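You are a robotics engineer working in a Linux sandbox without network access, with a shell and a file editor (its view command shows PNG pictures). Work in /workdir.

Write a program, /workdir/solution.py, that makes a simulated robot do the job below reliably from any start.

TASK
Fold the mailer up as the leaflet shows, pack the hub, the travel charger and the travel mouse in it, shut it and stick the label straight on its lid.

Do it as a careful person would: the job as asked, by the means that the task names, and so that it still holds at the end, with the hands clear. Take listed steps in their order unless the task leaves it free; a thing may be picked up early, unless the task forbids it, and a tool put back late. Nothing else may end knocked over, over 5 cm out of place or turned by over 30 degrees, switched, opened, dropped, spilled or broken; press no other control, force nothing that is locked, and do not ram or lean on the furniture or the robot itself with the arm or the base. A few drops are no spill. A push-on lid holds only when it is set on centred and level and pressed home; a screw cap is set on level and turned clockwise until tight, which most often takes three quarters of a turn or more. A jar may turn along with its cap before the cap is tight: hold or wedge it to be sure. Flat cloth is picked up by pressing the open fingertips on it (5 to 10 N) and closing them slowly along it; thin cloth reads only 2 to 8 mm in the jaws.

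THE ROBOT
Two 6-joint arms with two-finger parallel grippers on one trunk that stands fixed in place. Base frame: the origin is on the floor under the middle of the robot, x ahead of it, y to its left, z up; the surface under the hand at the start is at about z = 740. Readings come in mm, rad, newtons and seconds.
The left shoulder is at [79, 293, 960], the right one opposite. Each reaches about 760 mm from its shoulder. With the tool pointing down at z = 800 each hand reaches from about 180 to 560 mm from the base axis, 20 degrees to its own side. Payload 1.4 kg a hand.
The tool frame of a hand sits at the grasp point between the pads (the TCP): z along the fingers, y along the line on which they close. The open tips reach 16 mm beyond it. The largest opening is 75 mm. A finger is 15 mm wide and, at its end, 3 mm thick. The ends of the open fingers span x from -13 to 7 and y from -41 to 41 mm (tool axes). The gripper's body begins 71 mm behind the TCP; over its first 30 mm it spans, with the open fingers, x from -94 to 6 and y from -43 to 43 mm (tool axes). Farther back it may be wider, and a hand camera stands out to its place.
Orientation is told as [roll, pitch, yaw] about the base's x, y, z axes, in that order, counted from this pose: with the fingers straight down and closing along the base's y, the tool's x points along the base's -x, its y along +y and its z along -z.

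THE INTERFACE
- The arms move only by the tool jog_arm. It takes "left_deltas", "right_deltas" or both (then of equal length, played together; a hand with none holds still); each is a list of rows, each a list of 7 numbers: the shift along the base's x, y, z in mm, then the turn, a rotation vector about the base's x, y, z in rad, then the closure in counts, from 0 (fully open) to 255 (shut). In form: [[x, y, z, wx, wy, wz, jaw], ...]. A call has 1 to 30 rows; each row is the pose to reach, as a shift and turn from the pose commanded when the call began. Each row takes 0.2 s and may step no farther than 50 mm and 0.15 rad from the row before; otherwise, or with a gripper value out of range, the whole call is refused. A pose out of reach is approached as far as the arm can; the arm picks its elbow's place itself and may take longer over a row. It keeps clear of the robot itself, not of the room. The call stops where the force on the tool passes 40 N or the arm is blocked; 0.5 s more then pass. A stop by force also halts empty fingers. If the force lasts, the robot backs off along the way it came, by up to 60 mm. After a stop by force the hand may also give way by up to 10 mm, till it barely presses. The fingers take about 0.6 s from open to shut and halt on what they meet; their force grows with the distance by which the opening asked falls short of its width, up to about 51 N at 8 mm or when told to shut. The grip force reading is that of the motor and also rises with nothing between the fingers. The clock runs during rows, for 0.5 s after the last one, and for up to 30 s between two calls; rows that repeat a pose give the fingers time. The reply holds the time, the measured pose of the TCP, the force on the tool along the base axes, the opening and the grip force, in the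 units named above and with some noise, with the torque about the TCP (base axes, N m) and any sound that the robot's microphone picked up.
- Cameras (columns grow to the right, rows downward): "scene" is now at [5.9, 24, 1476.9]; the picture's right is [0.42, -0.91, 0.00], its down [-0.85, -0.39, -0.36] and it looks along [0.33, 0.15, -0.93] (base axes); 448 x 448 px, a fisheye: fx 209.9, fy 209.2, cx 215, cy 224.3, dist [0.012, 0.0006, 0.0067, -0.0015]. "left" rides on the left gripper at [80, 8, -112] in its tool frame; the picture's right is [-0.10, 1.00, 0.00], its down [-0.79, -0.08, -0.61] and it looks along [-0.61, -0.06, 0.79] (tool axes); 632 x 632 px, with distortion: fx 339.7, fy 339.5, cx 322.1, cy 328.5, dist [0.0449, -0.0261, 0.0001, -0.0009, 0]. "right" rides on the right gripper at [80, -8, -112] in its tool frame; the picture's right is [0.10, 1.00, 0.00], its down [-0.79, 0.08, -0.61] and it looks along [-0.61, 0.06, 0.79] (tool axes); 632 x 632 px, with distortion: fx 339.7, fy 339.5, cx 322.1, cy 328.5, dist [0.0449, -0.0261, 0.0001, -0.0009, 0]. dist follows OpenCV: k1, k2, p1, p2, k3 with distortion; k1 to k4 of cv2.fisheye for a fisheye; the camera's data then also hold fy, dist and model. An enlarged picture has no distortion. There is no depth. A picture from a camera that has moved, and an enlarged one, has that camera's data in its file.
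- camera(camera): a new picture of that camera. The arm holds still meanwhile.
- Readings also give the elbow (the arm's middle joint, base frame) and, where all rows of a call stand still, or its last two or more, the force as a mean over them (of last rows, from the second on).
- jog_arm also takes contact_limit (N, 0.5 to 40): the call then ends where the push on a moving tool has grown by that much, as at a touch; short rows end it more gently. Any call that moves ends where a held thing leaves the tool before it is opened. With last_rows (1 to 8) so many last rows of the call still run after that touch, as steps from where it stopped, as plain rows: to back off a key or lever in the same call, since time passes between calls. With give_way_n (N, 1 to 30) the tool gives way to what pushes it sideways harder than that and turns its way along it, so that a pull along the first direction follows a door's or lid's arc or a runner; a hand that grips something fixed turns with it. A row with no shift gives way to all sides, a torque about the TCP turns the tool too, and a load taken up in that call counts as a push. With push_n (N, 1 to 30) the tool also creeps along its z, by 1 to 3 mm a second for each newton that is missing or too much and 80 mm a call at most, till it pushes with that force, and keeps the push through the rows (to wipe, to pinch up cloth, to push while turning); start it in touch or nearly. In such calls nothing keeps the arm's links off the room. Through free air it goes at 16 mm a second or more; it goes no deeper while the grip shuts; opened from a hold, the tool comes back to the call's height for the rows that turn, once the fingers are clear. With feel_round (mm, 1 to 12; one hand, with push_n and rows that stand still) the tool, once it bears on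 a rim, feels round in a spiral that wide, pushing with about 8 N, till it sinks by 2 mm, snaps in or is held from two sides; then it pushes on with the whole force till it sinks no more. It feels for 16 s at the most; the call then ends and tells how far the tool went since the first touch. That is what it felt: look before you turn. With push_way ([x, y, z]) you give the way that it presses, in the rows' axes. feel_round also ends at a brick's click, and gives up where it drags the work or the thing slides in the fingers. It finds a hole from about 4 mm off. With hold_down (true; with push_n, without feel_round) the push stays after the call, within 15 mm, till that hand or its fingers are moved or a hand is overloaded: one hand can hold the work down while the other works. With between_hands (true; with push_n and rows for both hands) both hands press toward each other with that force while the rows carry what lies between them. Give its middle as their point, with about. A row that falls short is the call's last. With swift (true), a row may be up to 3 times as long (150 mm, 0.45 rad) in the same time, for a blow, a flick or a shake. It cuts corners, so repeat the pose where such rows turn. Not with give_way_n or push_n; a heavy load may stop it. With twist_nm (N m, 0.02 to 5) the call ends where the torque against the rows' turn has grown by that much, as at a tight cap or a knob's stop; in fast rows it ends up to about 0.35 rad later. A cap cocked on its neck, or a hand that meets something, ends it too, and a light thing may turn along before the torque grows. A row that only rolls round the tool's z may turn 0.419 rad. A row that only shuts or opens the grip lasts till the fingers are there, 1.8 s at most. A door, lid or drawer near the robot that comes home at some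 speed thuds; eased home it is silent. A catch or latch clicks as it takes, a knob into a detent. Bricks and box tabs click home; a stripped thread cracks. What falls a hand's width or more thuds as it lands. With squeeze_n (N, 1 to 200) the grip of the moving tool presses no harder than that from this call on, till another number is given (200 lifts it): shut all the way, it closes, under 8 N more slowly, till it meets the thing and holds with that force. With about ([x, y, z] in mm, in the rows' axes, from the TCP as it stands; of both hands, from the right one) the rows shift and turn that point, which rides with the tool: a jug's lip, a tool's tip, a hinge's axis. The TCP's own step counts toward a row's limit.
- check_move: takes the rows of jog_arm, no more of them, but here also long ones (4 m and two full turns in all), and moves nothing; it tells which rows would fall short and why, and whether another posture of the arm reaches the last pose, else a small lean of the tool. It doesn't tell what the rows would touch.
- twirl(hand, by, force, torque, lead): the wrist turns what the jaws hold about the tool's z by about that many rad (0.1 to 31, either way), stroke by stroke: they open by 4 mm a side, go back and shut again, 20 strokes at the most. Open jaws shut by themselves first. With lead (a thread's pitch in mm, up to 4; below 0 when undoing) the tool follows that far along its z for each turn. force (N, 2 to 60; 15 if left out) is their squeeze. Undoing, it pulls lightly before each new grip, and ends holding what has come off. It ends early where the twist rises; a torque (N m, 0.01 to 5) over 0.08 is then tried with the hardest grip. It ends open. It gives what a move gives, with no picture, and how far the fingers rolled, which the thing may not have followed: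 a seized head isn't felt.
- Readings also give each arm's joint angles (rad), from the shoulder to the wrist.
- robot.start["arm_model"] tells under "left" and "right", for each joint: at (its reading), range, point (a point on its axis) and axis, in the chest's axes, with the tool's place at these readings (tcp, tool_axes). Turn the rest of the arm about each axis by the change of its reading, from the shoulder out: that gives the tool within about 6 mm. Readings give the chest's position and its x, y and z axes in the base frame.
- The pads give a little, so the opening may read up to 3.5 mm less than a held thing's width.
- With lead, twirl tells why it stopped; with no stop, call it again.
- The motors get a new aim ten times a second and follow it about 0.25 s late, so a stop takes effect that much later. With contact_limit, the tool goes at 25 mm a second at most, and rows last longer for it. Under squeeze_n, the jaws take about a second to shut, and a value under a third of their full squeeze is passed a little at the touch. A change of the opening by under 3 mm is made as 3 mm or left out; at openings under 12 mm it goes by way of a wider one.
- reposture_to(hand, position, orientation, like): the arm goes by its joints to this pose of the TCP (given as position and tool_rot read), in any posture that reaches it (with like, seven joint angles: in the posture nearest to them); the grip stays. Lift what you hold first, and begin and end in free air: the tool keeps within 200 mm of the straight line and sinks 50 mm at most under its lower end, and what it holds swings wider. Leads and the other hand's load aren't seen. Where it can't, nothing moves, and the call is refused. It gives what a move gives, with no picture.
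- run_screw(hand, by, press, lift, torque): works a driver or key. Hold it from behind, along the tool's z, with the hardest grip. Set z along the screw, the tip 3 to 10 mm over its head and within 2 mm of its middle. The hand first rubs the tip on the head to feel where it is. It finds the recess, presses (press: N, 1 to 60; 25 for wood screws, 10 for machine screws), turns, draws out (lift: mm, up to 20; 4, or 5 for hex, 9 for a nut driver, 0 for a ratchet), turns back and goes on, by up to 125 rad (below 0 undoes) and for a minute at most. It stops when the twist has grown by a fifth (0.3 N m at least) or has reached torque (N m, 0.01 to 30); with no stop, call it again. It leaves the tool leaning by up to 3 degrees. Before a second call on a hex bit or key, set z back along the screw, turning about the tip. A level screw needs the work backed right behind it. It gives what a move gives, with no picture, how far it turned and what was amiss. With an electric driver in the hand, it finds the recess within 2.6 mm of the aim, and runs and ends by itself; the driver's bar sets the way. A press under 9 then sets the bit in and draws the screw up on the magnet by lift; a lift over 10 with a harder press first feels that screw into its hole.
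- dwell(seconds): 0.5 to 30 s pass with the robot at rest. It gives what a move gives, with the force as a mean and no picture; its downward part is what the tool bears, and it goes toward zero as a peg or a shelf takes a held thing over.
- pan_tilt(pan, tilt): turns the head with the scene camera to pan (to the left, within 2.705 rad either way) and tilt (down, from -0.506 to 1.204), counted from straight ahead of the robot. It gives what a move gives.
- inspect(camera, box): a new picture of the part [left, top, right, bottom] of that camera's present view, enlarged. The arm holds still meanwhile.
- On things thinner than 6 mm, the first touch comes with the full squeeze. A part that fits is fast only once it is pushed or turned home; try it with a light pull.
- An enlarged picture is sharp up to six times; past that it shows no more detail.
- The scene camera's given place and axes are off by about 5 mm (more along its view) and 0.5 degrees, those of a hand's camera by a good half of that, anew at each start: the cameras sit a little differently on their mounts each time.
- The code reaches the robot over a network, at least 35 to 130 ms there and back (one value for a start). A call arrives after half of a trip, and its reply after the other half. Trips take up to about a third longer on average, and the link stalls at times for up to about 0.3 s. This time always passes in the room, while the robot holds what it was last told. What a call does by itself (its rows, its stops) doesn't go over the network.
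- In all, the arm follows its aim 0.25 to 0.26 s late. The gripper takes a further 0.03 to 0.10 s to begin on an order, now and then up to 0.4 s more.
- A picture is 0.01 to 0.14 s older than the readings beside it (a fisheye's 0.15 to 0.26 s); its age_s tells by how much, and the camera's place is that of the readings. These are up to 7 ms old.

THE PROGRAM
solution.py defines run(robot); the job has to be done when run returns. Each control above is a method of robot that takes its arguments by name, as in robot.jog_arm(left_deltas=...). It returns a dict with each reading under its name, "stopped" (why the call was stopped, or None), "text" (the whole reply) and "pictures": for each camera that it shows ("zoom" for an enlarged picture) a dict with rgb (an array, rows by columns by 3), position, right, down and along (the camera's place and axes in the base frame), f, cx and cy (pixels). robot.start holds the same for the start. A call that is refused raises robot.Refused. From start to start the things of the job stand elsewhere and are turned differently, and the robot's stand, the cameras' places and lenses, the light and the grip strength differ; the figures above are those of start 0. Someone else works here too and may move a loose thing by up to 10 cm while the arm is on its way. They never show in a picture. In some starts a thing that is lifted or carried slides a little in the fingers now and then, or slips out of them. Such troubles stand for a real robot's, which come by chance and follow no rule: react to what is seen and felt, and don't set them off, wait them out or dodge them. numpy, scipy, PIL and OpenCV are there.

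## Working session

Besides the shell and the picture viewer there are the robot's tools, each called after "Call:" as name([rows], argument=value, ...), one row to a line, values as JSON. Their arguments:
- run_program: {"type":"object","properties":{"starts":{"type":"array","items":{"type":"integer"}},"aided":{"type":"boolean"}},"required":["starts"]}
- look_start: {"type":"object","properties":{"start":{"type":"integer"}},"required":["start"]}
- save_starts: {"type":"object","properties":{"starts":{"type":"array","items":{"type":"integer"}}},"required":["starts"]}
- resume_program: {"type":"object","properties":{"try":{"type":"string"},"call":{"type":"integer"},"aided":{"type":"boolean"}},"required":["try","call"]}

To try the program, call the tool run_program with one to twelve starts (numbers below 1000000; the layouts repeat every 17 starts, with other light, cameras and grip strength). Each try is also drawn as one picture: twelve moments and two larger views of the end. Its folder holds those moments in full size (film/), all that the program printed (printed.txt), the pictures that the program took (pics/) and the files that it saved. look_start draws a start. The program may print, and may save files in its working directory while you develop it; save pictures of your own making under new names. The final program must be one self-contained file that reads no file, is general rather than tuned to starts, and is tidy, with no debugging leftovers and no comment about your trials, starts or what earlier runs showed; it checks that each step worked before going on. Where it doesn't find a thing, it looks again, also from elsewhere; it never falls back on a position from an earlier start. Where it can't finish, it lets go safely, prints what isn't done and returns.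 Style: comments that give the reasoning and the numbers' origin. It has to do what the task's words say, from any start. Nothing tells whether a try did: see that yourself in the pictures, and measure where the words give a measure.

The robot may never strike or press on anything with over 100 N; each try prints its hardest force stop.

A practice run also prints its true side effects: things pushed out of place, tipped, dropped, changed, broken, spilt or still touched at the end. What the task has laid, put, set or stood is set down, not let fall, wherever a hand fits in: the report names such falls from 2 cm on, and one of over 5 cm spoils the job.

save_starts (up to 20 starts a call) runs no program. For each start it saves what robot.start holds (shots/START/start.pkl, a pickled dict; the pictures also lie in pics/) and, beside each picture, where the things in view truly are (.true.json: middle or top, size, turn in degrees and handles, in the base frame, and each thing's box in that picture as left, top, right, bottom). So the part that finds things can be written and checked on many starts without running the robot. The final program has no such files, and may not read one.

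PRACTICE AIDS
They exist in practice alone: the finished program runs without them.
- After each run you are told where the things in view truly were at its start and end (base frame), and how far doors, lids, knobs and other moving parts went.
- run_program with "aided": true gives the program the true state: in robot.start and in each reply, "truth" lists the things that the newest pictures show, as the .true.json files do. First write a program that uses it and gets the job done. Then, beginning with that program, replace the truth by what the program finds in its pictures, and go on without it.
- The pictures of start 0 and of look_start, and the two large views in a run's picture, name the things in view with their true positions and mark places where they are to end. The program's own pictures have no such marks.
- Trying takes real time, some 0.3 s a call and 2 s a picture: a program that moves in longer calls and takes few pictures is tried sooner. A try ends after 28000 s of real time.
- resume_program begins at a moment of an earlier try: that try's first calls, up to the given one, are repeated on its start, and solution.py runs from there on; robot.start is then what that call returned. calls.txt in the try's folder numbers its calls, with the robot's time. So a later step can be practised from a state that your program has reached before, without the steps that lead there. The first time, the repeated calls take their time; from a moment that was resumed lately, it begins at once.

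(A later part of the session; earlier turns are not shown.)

Call:
run_program(starts=[107,108,110,114,120,121,122,124,126,129,131,133], aided=true)

```text
start 107: the program ran to its end; ended at 479 s after 383 calls; force stops 0; side effects: kit box left inner is still touched; picture: runs/107_start107/film.png
truly, at the start (base frame, mm): mailer middle [480.0, 81.0, 741.0], turned 146.0 degrees; hub middle [422.0, 402.0, 748.0], turned 172.0 degrees; mailer inside top [477.0, 78.0, 743.0], turned 146.0 degrees; travel charger middle [316.0, -321.0, 751.0], turned -165.0 degrees; travel mouse middle [503.0, 289.0, 752.0], turned 77.0 degrees; label middle [515.0, -237.0, 815.0], turned -97.0 degrees; mailer right lid wing middle [292.0, 2.0, 741.0], turned to 0.0 degrees (shut 90.0, open 0.0); mailer right wall top middle [343.0, 172.0, 741.0], turned to 0.0 degrees (shut 90.0, open 0.0); mailer right inner wall middle [317.0, 189.0, 741.0], turned to 0.0 degrees (shut 90.0, open 0.0); mailer right back ear middle [329.0, 80.0, 741.0], turned to 0.0 degrees (shut 90.0, open 0.0); mailer right outer wall middle [370.0, 154.0, 741.0], turned to -0.0 degrees (shut 90.0, open 0.0); mailer tuck flap middle [342.0, -126.0, 741.0], turned to -0.0 degrees (shut 90.0, open 0.0); mailer lid middle [386.0, -59.0, 741.0], turned to -0.0 degrees (shut 90.0, open 0.0); mailer right front ear middle [422.0, 220.0, 741.0], turned to -0.0 degrees (shut 90.0, open 0.0); mailer back wall middle [432.0, 10.0, 741.0], turned to -0.0 degrees (shut 90.0, open 0.0); mailer left lid wing middle [480.0, -123.0, 741.0], turned to 0.0 degrees (shut 90.0, open 0.0)
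truly, at the end (base frame, mm): mailer middle [357.0, 53.0, 742.0], turned -82.0 degrees; hub middle [422.0, 402.0, 748.0], turned 172.0 degrees; mailer inside top [361.0, 53.0, 743.0], turned -82.0 degrees; travel charger middle [316.0, -321.0, 751.0], turned -165.0 degrees; travel mouse middle [519.0, 464.0, 752.0], turned 69.0 degrees; label middle [515.0, -237.0, 815.0], turned -97.0 degrees; mailer left inner wall middle [331.0, 246.0, 741.0], turned to 0.1 degrees (shut 90.0, open 0.0); mailer left wall top middle [335.0, 215.0, 741.0], turned to -0.0 degrees (shut 90.0, open 0.0); mailer left outer wall middle [340.0, 184.0, 742.0], turned to -0.1 degrees (shut 90.0, open 0.0); mailer left back ear middle [420.0, 187.0, 754.0], turned to 0.0 degrees (shut 90.0, open 0.0); mailer left front ear middle [275.0, 167.0, 768.0], turned to -18.2 degrees (shut 90.0, open 0.0); mailer right front ear middle [307.0, -78.0, 768.0], turned to -18.2 degrees (shut 90.0, open 0.0); mailer right inner wall middle [382.0, -141.0, 742.0], turned to 0.2 degrees (shut 90.0, open 0.0); mailer right wall top middle [378.0, -110.0, 742.0], turned to -0.2 degrees (shut 90.0, open 0.0); orange clip caddy middle [290.0, 400.0, 759.0], turned -84.0 degrees; mailer right outer wall middle [374.0, -78.0, 742.0], turned to 0.4 degrees (shut 90.0, open 0.0)
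truly, parts that move: mailer right lid wing turns from 90 (shut) to 0 (open) degrees: 0 at the start, 0 to 0 on the way, 0 at the end; mailer right wall top turns from 90 (shut) to 0 (open) degrees: 0 at the start, -0.2 to 0 on the way, -0.2 at the end; mailer right inner wall turns from 90 (shut) to 0 (open) degrees: 0 at the start, 0 to 0.2 on the way, 0.2 at the end; mailer right back ear turns from 90 (shut) to 0 (open) degrees: 0 at the start, 0 to 0 on the way, 0 at the end; mailer right outer wall turns from 90 (shut) to 0 (open) degrees: -0 at the start, -0.1 to 2.3 on the way, 0.4 at the end; mailer tuck flap turns from 90 (shut) to 0 (open) degrees: -0 at the start, -0 to -0 on the way, 0 at the end; mailer lid turns from 90 (shut) to 0 (open) degrees: -0 at the start, -0.7 to 10.9 on the way, 0.4 at the end; mailer right front ear turns from 90 (shut) to 0 (open) degrees: -0 at the start, -39.6 to 0.1 on the way, -18.2 at the end
Trying again, as the right hand can't reach [592.  16. 762.].
Trying again, as the right hand can't reach [628. -49. 842.].

start 108: the program ran to its end; ended at 1053 s after 613 calls; force stops 0; side effects: none; picture: runs/107_start108/film.png
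truly, at the start (base frame, mm): mailer middle [457.0, -67.0, 741.0], turned -159.0 degrees; hub middle [565.0, 141.0, 748.0], turned -79.0 degrees; mailer inside top [459.0, -71.0, 743.0], turned -159.0 degrees; travel charger middle [391.0, -544.0, 751.0], turned 140.0 degrees; travel mouse middle [327.0, 118.0, 752.0], turned -66.0 degrees; label middle [643.0, -379.0, 815.0], turned -118.0 degrees; orange clip caddy middle [340.0, 250.0, 759.0], turned -84.0 degrees; mailer right back ear middle [371.0, -190.0, 741.0], turned to 0.0 degrees (shut 90.0, open 0.0); mailer right lid wing middle [414.0, -266.0, 741.0], turned to 0.0 degrees (shut 90.0, open 0.0); mailer right inner wall middle [275.0, -138.0, 741.0], turned to 0.0 degrees (shut 90.0, open 0.0); mailer right wall top middle [304.0, -127.0, 741.0], turned to 0.0 degrees (shut 90.0, open 0.0); mailer right outer wall middle [334.0, -115.0, 741.0], turned to -0.0 degrees (shut 90.0, open 0.0); mailer back wall middle [488.0, -146.0, 741.0], turned to -0.0 degrees (shut 90.0, open 0.0); mailer lid middle [518.0, -224.0, 741.0], turned to -0.0 degrees (shut 90.0, open 0.0); mailer right front ear middle [310.0, -35.0, 741.0], turned to -0.0 degrees (shut 90.0, open 0.0); mailer tuck flap middle [548.0, -298.0, 741.0], turned to -0.0 degrees (shut 90.0, open 0.0)
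truly, at the end (base frame, mm): mailer middle [359.0, 14.0, 741.0], turned -85.0 degrees; label middle [361.0, -7.0, 801.0], turned -85.0 degrees; orange clip caddy middle [340.0, 250.0, 759.0], turned -84.0 degrees; mailer left wall top middle [350.0, 114.0, 799.0], turned to 82.8 degrees (shut 90.0, open 0.0); mailer left front ear middle [318.0, 111.0, 769.0], turned to 89.5 degrees (shut 90.0, open 0.0); mailer left outer wall middle [350.0, 117.0, 770.0], turned to 89.6 degrees (shut 90.0, open 0.0); mailer left lid wing middle [350.0, 105.0, 778.0], turned to 90.7 degrees (shut 90.0, open 0.0); mailer left inner wall middle [350.0, 110.0, 771.0], turned to 96.5 degrees (shut 90.0, open 0.0); mailer left back ear middle [381.0, 117.0, 768.0], turned to 89.5 degrees (shut 90.0, open 0.0); mailer right wall top middle [369.0, -86.0, 799.0], turned to 80.3 degrees (shut 90.0, open 0.0); mailer right front ear middle [337.0, -89.0, 769.0], turned to 89.5 degrees (shut 90.0, open 0.0); mailer right outer wall middle [369.0, -89.0, 770.0], turned to 89.6 degrees (shut 90.0, open 0.0); mailer right lid wing middle [367.0, -78.0, 778.0], turned to 90.1 degrees (shut 90.0, open 0.0); mailer right inner wall middle [369.0, -82.0, 772.0], turned to 98.9 degrees (shut 90.0, open 0.0)
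truly, parts that move: mailer right back ear turns from 90 (shut) to 0 (open) degrees: 0 at the start, -1 to 143.6 on the way, 89.5 at the end; mailer right lid wing turns from 90 (shut) to 0 (open) degrees: 0 at the start, -1.2 to 152.7 on the way, 90.1 at the end; mailer right inner wall turns from 90 (shut) to 0 (open) degrees: 0 at the start, 0 to 109.3 on the way, 98.9 at the end; mailer right wall top turns from 90 (shut) to 0 (open) degrees: 0 at the start, -0.2 to 98.9 on the way, 80.3 at the end; mailer right outer wall turns from 90 (shut) to 0 (open) degrees: -0 at the start, -0 to 90.5 on the way, 89.6 at the end; mailer back wall turns from 90 (shut) to 0 (open) degrees: -0 at the start, -1.2 to 91.4 on the way, 91.3 at the end; mailer lid turns from 90 (shut) to 0 (open) degrees: -0 at the start, -24 to 88.3 on the way, 87.9 at the end; mailer right front ear turns from 90 (shut) to 0 (open) degrees: -0 at the start, -27.8 to 144.7 on the way, 89.5 at the end

start 110: the program ran to its end; ended at 1080 s after 698 calls; force stops 0; side effects: none; picture: runs/107_start110/film.png
truly, at the start (base frame, mm): mailer middle [412.0, -159.0, 741.0], turned 19.0 degrees; hub middle [399.0, 338.0, 748.0], turned -67.0 degrees; mailer inside top [410.0, -156.0, 743.0], turned 19.0 degrees; travel charger middle [299.0, -445.0, 751.0], turned -27.0 degrees; travel mouse middle [463.0, 470.0, 752.0], turned 97.0 degrees; label middle [388.0, -397.0, 815.0], turned -81.0 degrees; mailer tuck flap middle [330.0, 75.0, 741.0], turned to -0.0 degrees (shut 90.0, open 0.0); mailer lid middle [356.0, 0.0, 741.0], turned to -0.0 degrees (shut 90.0, open 0.0); mailer left back ear middle [266.0, -121.0, 741.0], turned to 0.0 degrees (shut 90.0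, open 0.0); mailer left outer wall middle [287.0, -203.0, 741.0], turned to -0.0 degrees (shut 90.0, open 0.0); mailer left wall top middle [257.0, -213.0, 741.0], turned to 0.0 degrees (shut 90.0, open 0.0); mailer left lid wing middle [249.0, -36.0, 741.0], turned to 0.0 degrees (shut 90.0, open 0.0); mailer right lid wing middle [463.0, 38.0, 741.0], turned to 0.0 degrees (shut 90.0, open 0.0); mailer left inner wall middle [227.0, -223.0, 741.0], turned to 0.0 degrees (shut 90.0, open 0.0); mailer back wall middle [384.0, -79.0, 741.0], turned to -0.0 degrees (shut 90.0, open 0.0); mailer left front ear middle [321.0, -279.0, 741.0], turned to -0.0 degrees (shut 90.0, open 0.0)
truly, at the end (base frame, mm): mailer middle [370.0, -1.0, 741.0], turned -69.0 degrees; label middle [378.0, -20.0, 801.0], turned -70.0 degrees; orange clip caddy middle [290.0, 350.0, 759.0], turned -84.0 degrees; label feeder middle [410.0, -381.0, 777.0], turned -92.0 degrees; mailer left wall top middle [334.0, 93.0, 799.0], turned to 80.1 degrees (shut 90.0, open 0.0); mailer left outer wall middle [333.0, 96.0, 770.0], turned to 89.6 degrees (shut 90.0, open 0.0); mailer left back ear middle [363.0, 104.0, 768.0], turned to 89.5 degrees (shut 90.0, open 0.0); mailer left inner wall middle [336.0, 90.0, 772.0], turned to 99.0 degrees (shut 90.0, open 0.0); mailer right front ear middle [375.0, -106.0, 769.0], turned to 89.5 degrees (shut 90.0, open 0.0); mailer left lid wing middle [336.0, 84.0, 778.0], turned to 91.7 degrees (shut 90.0, open 0.0); mailer left front ear middle [304.0, 82.0, 769.0], turned to 89.5 degrees (shut 90.0, open 0.0); mailer right wall top middle [405.0, -94.0, 799.0], turned to 79.8 degrees (shut 90.0, open 0.0); mailer right outer wall middle [406.0, -97.0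, 770.0], turned to 89.6 degrees (shut 90.0, open 0.0); mailer right lid wing middle [401.0, -87.0, 778.0], turned to 91.1 degrees (shut 90.0, open 0.0); mailer right inner wall middle [404.0, -91.0, 772.0], turned to 99.3 degrees (shut 90.0, open 0.0)
truly, parts that move: mailer tuck flap turns from 90 (shut) to 0 (open) degrees: -0 at the start, -0 to 114.7 on the way, 91.7 at the end; mailer lid turns from 90 (shut) to 0 (open) degrees: -0 at the start, -26.3 to 88.3 on the way, 87.9 at the end; mailer left back ear turns from 90 (shut) to 0 (open) degrees: 0 at the start, -5 to 144.5 on the way, 89.5 at the end; mailer left outer wall turns from 90 (shut) to 0 (open) degrees: -0 at the start, -0 to 90.4 on the way, 89.6 at the end; mailer left wall top turns from 90 (shut) to 0 (open) degrees: 0 at the start, -0.2 to 99.1 on the way, 80.1 at the end; mailer left lid wing turns from 90 (shut) to 0 (open) degrees: 0 at the start, -0.3 to 155.3 on the way, 91.7 at the end; mailer right lid wing turns from 90 (shut) to 0 (open) degrees: 0 at the start, -2.5 to 155.7 on the way, 91.1 at the end; mailer left inner wall turns from 90 (shut) to 0 (open) degrees: 0 at the start, 0 to 110.1 on the way, 99 at the end

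start 114: the program ran to its end; ended at 441 s after 373 calls; force stops 1, the hardest at 40 N; side effects: none; picture: runs/107_start114/film.png
truly, at the start (base frame, mm): mailer middle [415.0, -124.0, 741.0], turned -105.0 degrees; hub middle [381.0, 288.0, 748.0], turned -59.0 degrees; mailer inside top [419.0, -125.0, 743.0], turned -105.0 degrees; travel charger middle [250.0, -357.0, 751.0], turned 58.0 degrees; travel mouse middle [288.0, 62.0, 752.0], turned 178.0 degrees; label middle [432.0, -462.0, 815.0], turned -102.0 degrees; mailer right inner wall middle [365.0, -313.0, 741.0], turned to 0.0 degrees (shut 90.0, open 0.0); mailer right wall top middle [373.0, -283.0, 741.0], turned to 0.0 degrees (shut 90.0, open 0.0); mailer right outer wall middle [382.0, -252.0, 741.0], turned to -0.0 degrees (shut 90.0, open 0.0); mailer right front ear middle [303.0, -224.0, 741.0], turned to -0.0 degrees (shut 90.0, open 0.0); mailer left front ear middle [366.0, 18.0, 741.0], turned to -0.0 degrees (shut 90.0, open 0.0); mailer front wall middle [333.0, -103.0, 741.0], turned to 0.0 degrees (shut 90.0, open 0.0); mailer right back ear middle [464.0, -267.0, 741.0], turned to 0.0 degrees (shut 90.0, open 0.0); mailer left outer wall middle [449.0, 3.0, 741.0], turned to -0.0 degrees (shut 90.0, open 0.0); label feeder middle [469.0, -469.0, 777.0], turned -102.0 degrees; mailer left wall top middle [457.0, 34.0, 741.0], turned to 0.0 degrees (shut 90.0, open 0.0)
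truly, at the end (base frame, mm): mailer middle [375.0, -17.0, 742.0], turned -96.0 degrees; hub middle [372.0, 373.0, 748.0], turned 53.0 degrees; mailer inside top [379.0, -18.0, 743.0], turned -96.0 degrees; travel charger middle [273.0, -395.0, 751.0], turned 25.0 degrees; travel mouse middle [463.0, 331.0, 752.0], turned -126.0 degrees; label middle [432.0, -462.0, 815.0], turned -102.0 degrees; mailer right inner wall middle [354.0, -211.0, 742.0], turned to 0.1 degrees (shut 90.0, open 0.0); mailer right wall top middle [357.0, -180.0, 742.0], turned to -0.1 degrees (shut 90.0, open 0.0); mailer left inner wall middle [396.0, 177.0, 742.0], turned to 0.1 degrees (shut 90.0, open 0.0); mailer right outer wall middle [361.0, -149.0, 742.0], turned to 0.0 degrees (shut 90.0, open 0.0); mailer left wall top middle [393.0, 146.0, 742.0], turned to -0.1 degrees (shut 90.0, open 0.0); mailer left front ear middle [305.0, 116.0, 742.0], turned to 0.0 degrees (shut 90.0, open 0.0); mailer right front ear middle [278.0, -132.0, 742.0], turned to 0.0 degrees (shut 90.0, open 0.0); mailer left outer wall middle [389.0, 114.0, 742.0], turned to 0.0 degrees (shut 90.0, open 0.0); orange clip caddy middle [240.0, 300.0, 759.0], turned -84.0 degrees; mailer right back ear middle [444.0, -150.0, 744.0], turned to -0.0 degrees (shut 90.0, open 0.0)
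truly, parts that move: mailer right inner wall turns from 90 (shut) to 0 (open) degrees: 0 at the start, 0 to 0.2 on the way, 0.1 at the end; mailer right wall top turns from 90 (shut) to 0 (open) degrees: 0 at the start, -0.2 to 0 on the way, -0.1 at the end; mailer right outer wall turns from 90 (shut) to 0 (open) degrees: -0 at the start, -0 to 0.9 on the way, 0 at the end; mailer right front ear turns from 90 (shut) to 0 (open) degrees: -0 at the start, -0 to -0 on the way, 0 at the end; mailer left front ear turns from 90 (shut) to 0 (open) degrees: -0 at the start, -0 to -0 on the way, 0 at the end; mailer front wall turns from 90 (shut) to 0 (open) degrees: 0 at the start, -4.2 to 0 on the way, -1.5 at the end; mailer right back ear turns from 90 (shut) to 0 (open) degrees: 0 at the start, 0 to 0 on the way, -0 at the end; mailer left outer wall turns from 90 (shut) to 0 (open) degrees: -0 at the start, -0 to -0 on the way, 0 at the end
Trying again, as the left hand can't reach [469.  11. 790.].
Trying again, as the left hand can't reach [470.  11. 790.].

start 120: the program ran to its end; ended at 1034 s after 623 calls; force stops 0; side effects: none; picture: runs/107_start120/film.png
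truly, at the start (base frame, mm): mailer middle [419.0, 37.0, 741.0], turned -91.0 degrees; hub middle [558.0, 264.0, 748.0], turned -106.0 degrees; mailer inside top [423.0, 37.0, 743.0], turned -91.0 degrees; travel charger middle [346.0, -249.0, 751.0], turned -26.0 degrees; travel mouse middle [473.0, 427.0, 752.0], turned -119.0 degrees; label middle [657.0, -173.0, 815.0], turned -52.0 degrees; mailer right front ear middle [333.0, -86.0, 741.0], turned to -0.0 degrees (shut 90.0, open 0.0); mailer front wall middle [334.0, 38.0, 741.0], turned to 0.0 degrees (shut 90.0, open 0.0); mailer right outer wall middle [417.0, -95.0, 741.0], turned to -0.0 degrees (shut 90.0, open 0.0); mailer right wall top middle [416.0, -127.0, 741.0], turned to 0.0 degrees (shut 90.0, open 0.0); mailer left front ear middle [337.0, 163.0, 741.0], turned to -0.0 degrees (shut 90.0, open 0.0); mailer right inner wall middle [416.0, -158.0, 741.0], turned to 0.0 degrees (shut 90.0, open 0.0); mailer left inner wall middle [422.0, 232.0, 741.0], turned to 0.0 degrees (shut 90.0, open 0.0); mailer left wall top middle [421.0, 201.0, 741.0], turned to 0.0 degrees (shut 90.0, open 0.0); mailer left outer wall middle [421.0, 169.0, 741.0], turned to -0.0 degrees (shut 90.0, open 0.0); mailer right back ear middle [500.0, -89.0, 741.0], turned to 0.0 degrees (shut 90.0, open 0.0)
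truly, at the end (base frame, mm): mailer middle [358.0, 6.0, 741.0], turned -88.0 degrees; travel charger middle [347.0, -38.0, 754.0], turned -89.0 degrees; label middle [360.0, -16.0, 801.0], turned -89.0 degrees; orange clip caddy middle [340.0, 450.0, 759.0], turned -84.0 degrees; mailer left wall top middle [355.0, 106.0, 799.0], turned to 79.6 degrees (shut 90.0, open 0.0); mailer left front ear middle [323.0, 105.0, 769.0], turned to 89.5 degrees (shut 90.0, open 0.0); mailer left outer wall middle [355.0, 110.0, 770.0], turned to 89.6 degrees (shut 90.0, open 0.0); mailer right wall top middle [361.0, -94.0, 799.0], turned to 80.4 degrees (shut 90.0, open 0.0); mailer left lid wing middle [354.0, 98.0, 778.0], turned to 91.2 degrees (shut 90.0, open 0.0); mailer left inner wall middle [355.0, 103.0, 772.0], turned to 99.5 degrees (shut 90.0, open 0.0); mailer right front ear middle [329.0, -95.0, 769.0], turned to 89.5 degrees (shut 90.0, open 0.0); mailer left back ear middle [386.0, 107.0, 768.0], turned to 89.5 degrees (shut 90.0, open 0.0); mailer right outer wall middle [361.0, -97.0, 770.0], turned to 89.6 degrees (shut 90.0, open 0.0); mailer right lid wing middle [360.0, -85.0, 778.0], turned to 90.5 degrees (shut 90.0, open 0.0); mailer right inner wall middle [361.0, -90.0, 772.0], turned to 98.8 degrees (shut 90.0, open 0.0)
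truly, parts that move: mailer right front ear turns from 90 (shut) to 0 (open) degrees: -0 at the start, -10.8 to 147 on the way, 89.5 at the end; mailer front wall turns from 90 (shut) to 0 (open) degrees: 0 at the start, -0.5 to 147.4 on the way, 89.1 at the end; mailer right outer wall turns from 90 (shut) to 0 (open) degrees: -0 at the start, -0 to 90.5 on the way, 89.6 at the end; mailer right wall top turns from 90 (shut) to 0 (open) degrees: 0 at the start, -0.2 to 98.7 on the way, 80.4 at the end; mailer left front ear turns from 90 (shut) to 0 (open) degrees: -0 at the start, -25.9 to 150.4 on the way, 89.5 at the end; mailer right inner wall turns from 90 (shut) to 0 (open) degrees: 0 at the start, 0 to 100.4 on the way, 98.8 at the end; mailer left inner wall turns from 90 (shut) to 0 (open) degrees: 0 at the start, 0 to 112.5 on the way, 99.5 at the end; mailer left wall top turns from 90 (shut) to 0 (open) degrees: 0 at the start, -0.1 to 99.1 on the way, 79.6 at the end

start 121: the program ran to its end; ended at 1191 s after 746 calls; force stops 0; side effects: none; picture: runs/107_start121/film.png
truly, at the start (base frame, mm): mailer middle [435.0, 22.0, 741.0], turned 164.0 degrees; hub middle [351.0, 223.0, 748.0], turned -82.0 degrees; mailer inside top [434.0, 18.0, 743.0], turned 164.0 degrees; travel charger middle [322.0, -295.0, 751.0], turned -152.0 degrees; travel mouse middle [535.0, 249.0, 752.0], turned -135.0 degrees; label middle [488.0, -443.0, 815.0], turned -71.0 degrees; mailer right outer wall middle [308.0, 57.0, 741.0], turned to -0.0 degrees (shut 90.0, open 0.0); mailer right front ear middle [337.0, 136.0, 741.0], turned to -0.0 degrees (shut 90.0, open 0.0); mailer right wall top middle [277.0, 66.0, 741.0],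 turned to 0.0 degrees (shut 90.0, open 0.0); mailer right inner wall middle [247.0, 74.0, 741.0], turned to 0.0 degrees (shut 90.0, open 0.0); mailer right back ear middle [292.0, -25.0, 741.0], turned to 0.0 degrees (shut 90.0, open 0.0); mailer front wall middle [458.0, 103.0, 741.0], turned to 0.0 degrees (shut 90.0, open 0.0); mailer back wall middle [412.0, -60.0, 741.0], turned to -0.0 degrees (shut 90.0, open 0.0); mailer right lid wing middle [280.0, -111.0, 741.0], turned to 0.0 degrees (shut 90.0, open 0.0); mailer lid middle [389.0, -141.0, 741.0], turned to -0.0 degrees (shut 90.0, open 0.0); mailer tuck flap middle [367.0, -217.0, 741.0], turned to -0.0 degrees (shut 90.0, open 0.0)
truly, at the end (base frame, mm): mailer middle [394.0, -1.0, 741.0], turned -69.0 degrees; label middle [403.0, -23.0, 801.0], turned -68.0 degrees; orange clip caddy middle [290.0, 350.0, 759.0], turned -84.0 degrees; label feeder middle [518.0, -425.0, 777.0], turned -77.0 degrees; mailer left wall top middle [357.0, 92.0, 799.0], turned to 80.5 degrees (shut 90.0, open 0.0); mailer right front ear middle [400.0, -106.0, 769.0], turned to 89.5 degrees (shut 90.0, open 0.0); mailer left outer wall middle [356.0, 95.0, 770.0], turned to 89.6 degrees (shut 90.0, open 0.0); mailer right wall top middle [430.0, -94.0, 799.0], turned to 80.8 degrees (shut 90.0, open 0.0); mailer left back ear middle [386.0, 103.0, 768.0], turned to 89.5 degrees (shut 90.0, open 0.0); mailer left inner wall middle [358.0, 89.0, 772.0], turned to 98.7 degrees (shut 90.0, open 0.0); mailer left front ear middle [327.0, 80.0, 769.0], turned to 89.5 degrees (shut 90.0, open 0.0); mailer left lid wing middle [360.0, 83.0, 778.0], turned to 93.3 degrees (shut 90.0, open 0.0); mailer right outer wall middle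 [431.0, -98.0, 770.0], turned to 89.6 degrees (shut 90.0, open 0.0); mailer right lid wing middle [426.0, -88.0, 778.0], turned to 88.9 degrees (shut 90.0, open 0.0)
truly, parts that move: mailer right outer wall turns from 90 (shut) to 0 (open) degrees: -0 at the start, -0 to 90.4 on the way, 89.6 at the end; mailer right front ear turns from 90 (shut) to 0 (open) degrees: -0 at the start, -27.8 to 145.7 on the way, 89.5 at the end; mailer right wall top turns from 90 (shut) to 0 (open) degrees: 0 at the start, -0.3 to 98.7 on the way, 80.8 at the end; mailer right inner wall turns from 90 (shut) to 0 (open) degrees: 0 at the start, 0 to 110.5 on the way, 98.4 at the end; mailer right back ear turns from 90 (shut) to 0 (open) degrees: 0 at the start, -1 to 144.8 on the way, 89.5 at the end; mailer front wall turns from 90 (shut) to 0 (open) degrees: 0 at the start, -0.2 to 148.4 on the way, 89.1 at the end; mailer back wall turns from 90 (shut) to 0 (open) degrees: -0 at the start, -1 to 91.4 on the way, 91.3 at the end; mailer right lid wing turns from 90 (shut) to 0 (open) degrees: 0 at the start, -2 to 149.9 on the way, 88.9 at the end

start 122: the program ran to its end; ended at 1023 s after 625 calls; force stops 4, the hardest at 47 N; side effects: kit box lid is still touched; picture: runs/107_start122/film.png
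truly, at the start (base frame, mm): mailer middle [315.0, -21.0, 741.0], turned -85.0 degrees; hub middle [334.0, 278.0, 748.0], turned 172.0 degrees; mailer inside top [319.0, -21.0, 743.0], turned -85.0 degrees; travel charger middle [288.0, -392.0, 751.0], turned -67.0 degrees; travel mouse middle [526.0, 177.0, 752.0], turned -99.0 degrees; label middle [393.0, -411.0, 815.0], turned -112.0 degrees; mailer left outer wall middle [303.0, 110.0, 741.0], turned to -0.0 degrees (shut 90.0, open 0.0); mailer left back ear middle [387.0, 111.0, 741.0], turned to 0.0 degrees (shut 90.0, open 0.0); mailer left wall top middle [300.0, 142.0, 741.0], turned to 0.0 degrees (shut 90.0, open 0.0); mailer left inner wall middle [297.0, 173.0, 741.0], turned to 0.0 degrees (shut 90.0, open 0.0); mailer left front ear middle [220.0, 96.0, 741.0], turned to -0.0 degrees (shut 90.0, open 0.0); mailer back wall middle [400.0, -13.0, 741.0], turned to -0.0 degrees (shut 90.0, open 0.0); mailer right outer wall middle [327.0, -153.0, 741.0], turned to -0.0 degrees (shut 90.0, open 0.0); mailer right wall top middle [329.0, -184.0, 741.0], turned to 0.0 degrees (shut 90.0, open 0.0); mailer right front ear middle [243.0, -153.0, 741.0], turned to -0.0 degrees (shut 90.0, open 0.0); mailer front wall middle [230.0, -29.0, 741.0], turned to 0.0 degrees (shut 90.0, open 0.0)
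truly, at the end (base frame, mm): mailer middle [359.0, 22.0, 741.0], turned -81.0 degrees; label middle [393.0, -411.0, 815.0], turned -112.0 degrees; mailer left wall top middle [344.0, 121.0, 799.0], turned to 80.7 degrees (shut 90.0, open 0.0); mailer left lid wing middle [342.0, 112.0, 787.0], turned to 91.3 degrees (shut 90.0, open 0.0); mailer tuck flap middle [307.0, 14.0, 791.0], turned to 98.0 degrees (shut 90.0, open 0.0); mailer lid middle [360.0, 22.0, 807.0], turned to 79.8 degrees (shut 90.0, open 0.0); mailer left inner wall middle [345.0, 117.0, 772.0], turned to 98.5 degrees (shut 90.0, open 0.0); mailer front wall middle [303.0, 13.0, 770.0], turned to 89.5 degrees (shut 90.0, open 0.0); mailer left outer wall middle [344.0, 124.0, 770.0], turned to 89.6 degrees (shut 90.0, open 0.0); mailer back wall middle [415.0, 30.0, 770.0], turned to 91.0 degrees (shut 90.0, open 0.0); mailer right lid wing middle [370.0, -70.0, 787.0], turned to 90.5 degrees (shut 90.0, open 0.0); mailer right wall top middle [374.0, -77.0, 799.0], turned to 81.0 degrees (shut 90.0, open 0.0); mailer right inner wall middle [374.0, -74.0, 772.0], turned to 98.2 degrees (shut 90.0, open 0.0); mailer right outer wall middle [375.0, -81.0, 770.0], turned to 89.6 degrees (shut 90.0, open 0.0); orange clip caddy middle [290.0, 350.0, 759.0], turned -84.0 degrees; label feeder middle [428.0, -425.0, 777.0], turned -112.0 degrees
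truly, parts that move: mailer left outer wall turns from 90 (shut) to 0 (open) degrees: -0 at the start, -0 to 90.5 on the way, 89.6 at the end; mailer left back ear turns from 90 (shut) to 0 (open) degrees: 0 at the start, -5.2 to 142.3 on the way, 89.5 at the end; mailer left wall top turns from 90 (shut) to 0 (open) degrees: 0 at the start, -0.2 to 99.1 on the way, 80.7 at the end; mailer left inner wall turns from 90 (shut) to 0 (open) degrees: 0 at the start, 0 to 106 on the way, 98.5 at the end; mailer left front ear turns from 90 (shut) to 0 (open) degrees: -0 at the start, -17.1 to 147.4 on the way, 89.5 at the end; mailer back wall turns from 90 (shut) to 0 (open) degrees: -0 at the start, -0.9 to 91.3 on the way, 91 at the end; mailer right outer wall turns from 90 (shut) to 0 (open) degrees: -0 at the start, -0 to 90.5 on the way, 89.6 at the end; mailer right wall top turns from 90 (shut) to 0 (open) degrees: 0 at the start, -0.2 to 98.6 on the way, 81 at the end
Trying again, as the lid doesn't stay shut.
Trying again, as a move ended early (stopped in row 3 (left hand): the force on the tool passed its limit at 47 N).

start 124: the program ran to its end; ended at 1244 s after 834 calls; force stops 0; side effects: none; picture: runs/107_start124/film.png
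truly, at the start (base frame, mm): mailer middle [480.0, 81.0, 741.0], turned 146.0 degrees; hub middle [422.0, 401.0, 748.0], turned 172.0 degrees; mailer inside top [477.0, 77.0, 743.0], turned 146.0 degrees; travel charger middle [316.0, -321.0, 751.0], turned -165.0 degrees; travel mouse middle [503.0, 289.0, 752.0], turned 77.0 degrees; label middle [515.0, -237.0, 815.0], turned -97.0 degrees; mailer tuck flap middle [342.0, -126.0, 741.0], turned to -0.0 degrees (shut 90.0, open 0.0); mailer right inner wall middle [317.0, 189.0, 741.0], turned to 0.0 degrees (shut 90.0, open 0.0); mailer right wall top middle [343.0, 172.0, 741.0], turned to 0.0 degrees (shut 90.0, open 0.0); mailer lid middle [386.0, -60.0, 741.0], turned to -0.0 degrees (shut 90.0, open 0.0); mailer right outer wall middle [370.0, 154.0, 741.0], turned to -0.0 degrees (shut 90.0, open 0.0); mailer right front ear middle [422.0, 220.0, 741.0], turned to -0.0 degrees (shut 90.0, open 0.0); mailer right lid wing middle [292.0, 2.0, 741.0], turned to 0.0 degrees (shut 90.0, open 0.0); mailer right back ear middle [329.0, 80.0, 741.0], turned to 0.0 degrees (shut 90.0, open 0.0); mailer back wall middle [432.0, 10.0, 741.0], turned to -0.0 degrees (shut 90.0, open 0.0); mailer left lid wing middle [480.0, -123.0, 741.0], turned to 0.0 degrees (shut 90.0, open 0.0)
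truly, at the end (base frame, mm): mailer middle [363.0, -7.0, 741.0], turned -90.0 degrees; label middle [362.0, -28.0, 801.0], turned -90.0 degrees; orange clip caddy middle [290.0, 400.0, 759.0], turned -84.0 degrees; mailer right wall top middle [363.0, -107.0, 799.0], turned to 80.1 degrees (shut 90.0, open 0.0); mailer left wall top middle [363.0, 94.0, 799.0], turned to 79.8 degrees (shut 90.0, open 0.0); mailer right front ear middle [331.0, -107.0, 769.0], turned to 89.5 degrees (shut 90.0, open 0.0); mailer right outer wall middle [363.0, -110.0, 770.0], turned to 89.6 degrees (shut 90.0, open 0.0); mailer left front ear middle [331.0, 94.0, 769.0], turned to 89.5 degrees (shut 90.0, open 0.0); label feeder middle [541.0, -247.0, 777.0], turned -89.0 degrees; mailer right lid wing middle [362.0, -99.0, 778.0], turned to 90.1 degrees (shut 90.0, open 0.0); mailer right inner wall middle [363.0, -103.0, 772.0], turned to 99.1 degrees (shut 90.0, open 0.0); mailer left outer wall middle [363.0, 97.0, 770.0], turned to 89.6 degrees (shut 90.0, open 0.0); mailer left inner wall middle [363.0, 90.0, 772.0], turned to 99.4 degrees (shut 90.0, open 0.0); mailer left lid wing middle [362.0, 84.0, 778.0], turned to 94.4 degrees (shut 90.0, open 0.0); mailer left back ear middle [394.0, 94.0, 768.0], turned to 89.5 degrees (shut 90.0, open 0.0)
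truly, parts that move: mailer tuck flap turns from 90 (shut) to 0 (open) degrees: -0 at the start, -0.4 to 112.4 on the way, 91.6 at the end; mailer right inner wall turns from 90 (shut) to 0 (open) degrees: 0 at the start, 0 to 105.4 on the way, 99.1 at the end; mailer right wall top turns from 90 (shut) to 0 (open) degrees: 0 at the start, -0.1 to 99.2 on the way, 80.1 at the end; mailer lid turns from 90 (shut) to 0 (open) degrees: -0 at the start, -23.8 to 88.2 on the way, 87.9 at the end; mailer right outer wall turns from 90 (shut) to 0 (open) degrees: -0 at the start, -0.3 to 90.5 on the way, 89.6 at the end; mailer right front ear turns from 90 (shut) to 0 (open) degrees: -0 at the start, -38.7 to 146.1 on the way, 89.5 at the end; mailer right lid wing turns from 90 (shut) to 0 (open) degrees: 0 at the start, -1.8 to 153.6 on the way, 90.1 at the end; mailer right back ear turns from 90 (shut) to 0 (open) degrees: 0 at the start, -1.1 to 144.5 on the way, 89.5 at the end
Trying again, as the blank doesn't slide to its place.

start 126: the program ran to its end; ended at 963 s after 557 calls; force stops 0; side effects: none; picture: runs/107_start126/film.png
truly, at the start (base frame, mm): mailer middle [358.0, -92.0, 741.0], turned -104.0 degrees; hub middle [520.0, 311.0, 748.0], turned -163.0 degrees; mailer inside top [362.0, -93.0, 743.0], turned -104.0 degrees; travel charger middle [306.0, -412.0, 751.0], turned -144.0 degrees; travel mouse middle [523.0, 188.0, 752.0], turned -72.0 degrees; label middle [630.0, -369.0, 815.0], turned -87.0 degrees; mailer right outer wall middle [326.0, -220.0, 741.0], turned to -0.0 degrees (shut 90.0, open 0.0); mailer right wall top middle [318.0, -250.0, 741.0], turned to 0.0 degrees (shut 90.0, open 0.0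); mailer right inner wall middle [311.0, -281.0, 741.0], turned to 0.0 degrees (shut 90.0, open 0.0); mailer right front ear middle [247.0, -192.0, 741.0], turned to -0.0 degrees (shut 90.0, open 0.0); mailer right back ear middle [409.0, -233.0, 741.0], turned to 0.0 degrees (shut 90.0, open 0.0); orange clip caddy middle [340.0, 300.0, 759.0], turned -84.0 degrees; mailer front wall middle [276.0, -71.0, 741.0], turned to 0.0 degrees (shut 90.0, open 0.0); mailer back wall middle [441.0, -112.0, 741.0], turned to -0.0 degrees (shut 90.0, open 0.0); mailer right lid wing middle [495.0, -242.0, 741.0], turned to 0.0 degrees (shut 90.0, open 0.0); mailer lid middle [522.0, -133.0, 741.0], turned to -0.0 degrees (shut 90.0, open 0.0)
truly, at the end (base frame, mm): mailer middle [355.0, -2.0, 741.0], turned -90.0 degrees; label middle [354.0, -26.0, 801.0], turned -91.0 degrees; orange clip caddy middle [340.0, 300.0, 759.0], turned -84.0 degrees; mailer left wall top middle [356.0, 98.0, 799.0], turned to 80.4 degrees (shut 90.0, open 0.0); mailer right wall top middle [354.0, -102.0, 799.0], turned to 80.0 degrees (shut 90.0, open 0.0); mailer left front ear middle [323.0, 98.0, 769.0], turned to 89.5 degrees (shut 90.0, open 0.0); mailer right front ear middle [322.0, -102.0, 769.0], turned to 89.5 degrees (shut 90.0, open 0.0); mailer left outer wall middle [356.0, 102.0, 770.0], turned to 89.6 degrees (shut 90.0, open 0.0); mailer right outer wall middle [354.0, -105.0, 770.0], turned to 89.6 degrees (shut 90.0, open 0.0); mailer left inner wall middle [356.0, 94.0, 772.0], turned to 98.8 degrees (shut 90.0, open 0.0); mailer left lid wing middle [354.0, 89.0, 778.0], turned to 92.3 degrees (shut 90.0, open 0.0); mailer right lid wing middle [353.0, -94.0, 778.0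], turned to 90.2 degrees (shut 90.0, open 0.0); mailer right inner wall middle [354.0, -98.0, 772.0], turned to 99.2 degrees (shut 90.0, open 0.0); mailer left back ear middle [387.0, 98.0, 768.0], turned to 89.5 degrees (shut 90.0, open 0.0)
truly, parts that move: mailer right outer wall turns from 90 (shut) to 0 (open) degrees: -0 at the start, -0 to 90.5 on the way, 89.6 at the end; mailer right wall top turns from 90 (shut) to 0 (open) degrees: 0 at the start, -0.1 to 99.4 on the way, 80 at the end; mailer right inner wall turns from 90 (shut) to 0 (open) degrees: 0 at the start, 0 to 102.2 on the way, 99.2 at the end; mailer right front ear turns from 90 (shut) to 0 (open) degrees: -0 at the start, -40 to 145 on the way, 89.5 at the end; mailer right back ear turns from 90 (shut) to 0 (open) degrees: 0 at the start, -1 to 142.3 on the way, 89.5 at the end; mailer front wall turns from 90 (shut) to 0 (open) degrees: 0 at the start, -0.6 to 151.6 on the way, 89.1 at the end; mailer back wall turns from 90 (shut) to 0 (open) degrees: -0 at the start, -0.7 to 91.4 on the way, 91.3 at the end; mailer right lid wing turns from 90 (shut) to 0 (open) degrees: 0 at the start, -0.6 to 155.2 on the way, 90.2 at the end

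start 129: the program ran to its end; ended at 959 s after 578 calls; force stops 2, the hardest at 42 N; side effects: none; picture: runs/107_start129/film.png
truly, at the start (base frame, mm): mailer middle [463.0, -139.0, 741.0], turned 34.0 degrees; mailer inside top [461.0, -135.0, 743.0], turned 34.0 degrees; travel charger middle [447.0, -354.0, 751.0], turned 97.0 degrees; travel mouse middle [408.0, 263.0, 752.0], turned 101.0 degrees; label middle [676.0, -366.0, 815.0], turned -73.0 degrees; mailer tuck flap middle [324.0, 67.0, 741.0], turned to -0.0 degrees (shut 90.0, open 0.0); mailer lid middle [369.0, 1.0, 741.0], turned to -0.0 degrees (shut 90.0, open 0.0); mailer left lid wing middle [275.0, -61.0, 741.0], turned to 0.0 degrees (shut 90.0, open 0.0); mailer right lid wing middle [462.0, 65.0, 741.0], turned to 0.0 degrees (shut 90.0, open 0.0); mailer back wall middle [416.0, -68.0, 741.0], turned to -0.0 degrees (shut 90.0, open 0.0); mailer left back ear middle [313.0, -139.0, 741.0], turned to 0.0 degrees (shut 90.0, open 0.0); mailer left inner wall middle [301.0, -248.0, 741.0], turned to 0.0 degrees (shut 90.0, open 0.0); mailer right back ear middle [520.0, 0.0, 741.0], turned to 0.0 degrees (shut 90.0, open 0.0); mailer left front ear middle [406.0, -278.0, 741.0], turned to -0.0 degrees (shut 90.0, open 0.0); mailer left wall top middle [327.0, -230.0, 741.0], turned to -0.0 degrees (shut 90.0, open 0.0); orange clip caddy middle [390.0, 350.0, 759.0], turned -84.0 degrees
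truly, at the end (base frame, mm): mailer middle [344.0, -24.0, 741.0], turned -90.0 degrees; label middle [340.0, -47.0, 801.0], turned -90.0 degrees; orange clip caddy middle [390.0, 350.0, 759.0], turned -84.0 degrees; mailer right wall top middle [344.0, -124.0, 799.0], turned to 80.2 degrees (shut 90.0, open 0.0); mailer right front ear middle [312.0, -124.0, 769.0], turned to 89.5 degrees (shut 90.0, open 0.0); mailer right outer wall middle [344.0, -127.0, 770.0], turned to 89.6 degrees (shut 90.0, open 0.0); mailer right lid wing middle [343.0, -115.0, 778.0], turned to 91.4 degrees (shut 90.0, open 0.0); mailer right inner wall middle [344.0, -120.0, 772.0], turned to 99.0 degrees (shut 90.0, open 0.0); mailer left wall top middle [343.0, 77.0, 799.0], turned to 80.1 degrees (shut 90.0, open 0.0); mailer left front ear middle [311.0, 76.0, 769.0], turned to 89.5 degrees (shut 90.0, open 0.0); mailer left outer wall middle [343.0, 80.0, 770.0], turned to 89.6 degrees (shut 90.0, open 0.0); mailer left inner wall middle [343.0, 73.0, 772.0], turned to 99.0 degrees (shut 90.0, open 0.0); mailer left lid wing middle [342.0, 68.0, 778.0], turned to 92.2 degrees (shut 90.0, open 0.0)
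truly, parts that move: mailer tuck flap turns from 90 (shut) to 0 (open) degrees: -0 at the start, -0 to 112.5 on the way, 91.7 at the end; mailer lid turns from 90 (shut) to 0 (open) degrees: -0 at the start, -23.8 to 88.3 on the way, 87.9 at the end; mailer left lid wing turns from 90 (shut) to 0 (open) degrees: 0 at the start, -2.3 to 156.1 on the way, 92.2 at the end; mailer right lid wing turns from 90 (shut) to 0 (open) degrees: 0 at the start, -0.1 to 155.9 on the way, 91.4 at the end; mailer back wall turns from 90 (shut) to 0 (open) degrees: -0 at the start, -1.9 to 91.4 on the way, 91.3 at the end; mailer left back ear turns from 90 (shut) to 0 (open) degrees: 0 at the start, -5.1 to 142 on the way, 89.5 at the end; mailer left inner wall turns from 90 (shut) to 0 (open) degrees: 0 at the start, 0 to 108.8 on the way, 99 at the end; mailer right back ear turns from 90 (shut) to 0 (open) degrees: 0 at the start, -1 to 140 on the way, 89.5 at the end

start 131: the program ran to its end; ended at 1179 s after 757 calls; force stops 0; side effects: none; picture: runs/107_start131/film.png
truly, at the start (base frame, mm): mailer middle [415.0, -124.0, 741.0], turned -105.0 degrees; hub middle [381.0, 288.0, 748.0], turned -59.0 degrees; mailer inside top [419.0, -125.0, 743.0], turned -105.0 degrees; travel charger middle [250.0, -357.0, 751.0], turned 58.0 degrees; travel mouse middle [288.0, 62.0, 752.0], turned 178.0 degrees; label middle [432.0, -462.0, 815.0], turned -102.0 degrees; mailer left front ear middle [366.0, 18.0, 741.0], turned to -0.0 degrees (shut 90.0, open 0.0); mailer right front ear middle [303.0, -224.0, 741.0], turned to -0.0 degrees (shut 90.0, open 0.0); mailer front wall middle [333.0, -103.0, 741.0], turned to 0.0 degrees (shut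 90.0, open 0.0); mailer right outer wall middle [382.0, -252.0, 741.0], turned to -0.0 degrees (shut 90.0, open 0.0); mailer right wall top middle [373.0, -283.0, 741.0], turned to 0.0 degrees (shut 90.0, open 0.0); mailer right inner wall middle [365.0, -313.0, 741.0], turned to 0.0 degrees (shut 90.0, open 0.0); mailer left outer wall middle [449.0, 3.0, 741.0], turned to -0.0 degrees (shut 90.0, open 0.0); mailer right back ear middle [464.0, -267.0, 741.0], turned to 0.0 degrees (shut 90.0, open 0.0); mailer left wall top middle [457.0, 34.0, 741.0], turned to 0.0 degrees (shut 90.0, open 0.0); mailer left inner wall middle [465.0, 64.0, 741.0], turned to 0.0 degrees (shut 90.0, open 0.0)
truly, at the end (base frame, mm): mailer middle [359.0, -34.0, 741.0], turned -95.0 degrees; travel charger middle [344.0, -77.0, 754.0], turned 85.0 degrees; label middle [357.0, -57.0, 801.0], turned -95.0 degrees; orange clip caddy middle [240.0, 300.0, 759.0], turned -84.0 degrees; label feeder middle [454.0, -466.0, 777.0], turned -100.0 degrees; mailer right wall top middle [351.0, -134.0, 799.0], turned to 80.8 degrees (shut 90.0, open 0.0); mailer right front ear middle [319.0, -132.0, 769.0], turned to 89.5 degrees (shut 90.0, open 0.0); mailer right outer wall middle [351.0, -138.0, 770.0], turned to 89.6 degrees (shut 90.0, open 0.0); mailer right lid wing middle [351.0, -126.0, 778.0], turned to 91.3 degrees (shut 90.0, open 0.0); mailer right inner wall middle [351.0, -131.0, 772.0], turned to 98.4 degrees (shut 90.0, open 0.0); mailer left wall top middle [367.0, 65.0, 799.0], turned to 79.9 degrees (shut 90.0, open 0.0); mailer left front ear middle [335.0, 68.0, 769.0], turned to 89.5 degrees (shut 90.0, open 0.0)
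truly, parts that move: mailer left front ear turns from 90 (shut) to 0 (open) degrees: -0 at the start, -18.6 to 158.3 on the way, 89.5 at the end; mailer right front ear turns from 90 (shut) to 0 (open) degrees: -0 at the start, -40.2 to 144.7 on the way, 89.5 at the end; mailer front wall turns from 90 (shut) to 0 (open) degrees: 0 at the start, -3.2 to 151.6 on the way, 89.1 at the end; mailer right outer wall turns from 90 (shut) to 0 (open) degrees: -0 at the start, -0 to 90.5 on the way, 89.6 at the end; mailer right wall top turns from 90 (shut) to 0 (open) degrees: 0 at the start, -0.2 to 98.2 on the way, 80.8 at the end; mailer right inner wall turns from 90 (shut) to 0 (open) degrees: 0 at the start, 0 to 109.5 on the way, 98.4 at the end; mailer left outer wall turns from 90 (shut) to 0 (open) degrees: -0 at the start, -0 to 90.5 on the way, 89.6 at the end; mailer right back ear turns from 90 (shut) to 0 (open) degrees: 0 at the start, -1.1 to 143.7 on the way, 89.5 at the end

start 133: the program ran to its end; ended at 997 s after 601 calls; force stops 0; side effects: none; picture: runs/107_start133/film.png
truly, at the start (base frame, mm): mailer middle [370.0, -189.0, 741.0], turned -98.0 degrees; hub middle [529.0, 223.0, 748.0], turned -122.0 degrees; mailer inside top [373.0, -190.0, 743.0], turned -98.0 degrees; travel charger middle [465.0, -383.0, 751.0], turned 99.0 degrees; travel mouse middle [532.0, 74.0, 752.0], turned -38.0 degrees; label middle [628.0, -420.0, 815.0], turned -96.0 degrees; mailer right inner wall middle [343.0, -382.0, 741.0], turned to 0.0 degrees (shut 90.0, open 0.0); mailer right wall top middle [347.0, -351.0, 741.0], turned to 0.0 degrees (shut 90.0, open 0.0); mailer right outer wall middle [351.0, -320.0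, 741.0], turned to -0.0 degrees (shut 90.0, open 0.0); mailer right back ear middle [435.0, -324.0, 741.0], turned to 0.0 degrees (shut 90.0, open 0.0); mailer right front ear middle [269.0, -301.0, 741.0], turned to -0.0 degrees (shut 90.0, open 0.0); orange clip caddy middle [290.0, 250.0, 759.0], turned -84.0 degrees; mailer right lid wing middle [522.0, -324.0, 741.0], turned to 0.0 degrees (shut 90.0, open 0.0); mailer back wall middle [454.0, -201.0, 741.0], turned to -0.0 degrees (shut 90.0, open 0.0); mailer front wall middle [286.0, -177.0, 741.0], turned to 0.0 degrees (shut 90.0, open 0.0); mailer lid middle [536.0, -212.0, 741.0], turned to -0.0 degrees (shut 90.0, open 0.0)
truly, at the end (base frame, mm): mailer middle [358.0, -21.0, 741.0], turned -84.0 degrees; label middle [359.0, -45.0, 801.0], turned -85.0 degrees; orange clip caddy middle [290.0, 250.0, 759.0], turned -84.0 degrees; mailer right wall top middle [368.0, -120.0, 799.0], turned to 80.8 degrees (shut 90.0, open 0.0); mailer right front ear middle [336.0, -123.0, 769.0], turned to 89.5 degrees (shut 90.0, open 0.0); mailer right outer wall middle [368.0, -124.0, 770.0], turned to 89.6 degrees (shut 90.0, open 0.0); mailer right lid wing middle [366.0, -113.0, 778.0], turned to 88.9 degrees (shut 90.0, open 0.0); mailer right inner wall middle [367.0, -117.0, 772.0], turned to 98.3 degrees (shut 90.0, open 0.0); grooved post middle [545.0, 700.0, 876.0], turned -90.0 degrees; mailer left wall top middle [348.0, 79.0, 799.0], turned to 81.8 degrees (shut 90.0, open 0.0); mailer left front ear middle [316.0, 76.0, 769.0], turned to 89.5 degrees (shut 90.0, open 0.0); mailer left outer wall middle [348.0, 82.0, 770.0], turned to 89.6 degrees (shut 90.0, open 0.0); mailer left inner wall middle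 [349.0, 75.0, 771.0], turned to 97.4 degrees (shut 90.0, open 0.0); mailer left lid wing middle [348.0, 70.0, 778.0], turned to 92.0 degrees (shut 90.0, open 0.0)
truly, parts that move: mailer right inner wall turns from 90 (shut) to 0 (open) degrees: 0 at the start, 0 to 109.1 on the way, 98.3 at the end; mailer right wall top turns from 90 (shut) to 0 (open) degrees: 0 at the start, -0.1 to 98.9 on the way, 80.8 at the end; mailer right outer wall turns from 90 (shut) to 0 (open) degrees: -0 at the start, -0 to 90.4 on the way, 89.6 at the end; mailer right back ear turns from 90 (shut) to 0 (open) degrees: 0 at the start, -1 to 142.2 on the way, 89.5 at the end; mailer right front ear turns from 90 (shut) to 0 (open) degrees: -0 at the start, -29.3 to 146.1 on the way, 89.5 at the end; mailer right lid wing turns from 90 (shut) to 0 (open) degrees: 0 at the start, -0.1 to 148.2 on the way, 88.9 at the end; mailer back wall turns from 90 (shut) to 0 (open) degrees: -0 at the start, -1.2 to 91.4 on the way, 91.3 at the end; mailer front wall turns from 90 (shut) to 0 (open) degrees: 0 at the start, -0.9 to 148.8 on the way, 89.1 at the end
```

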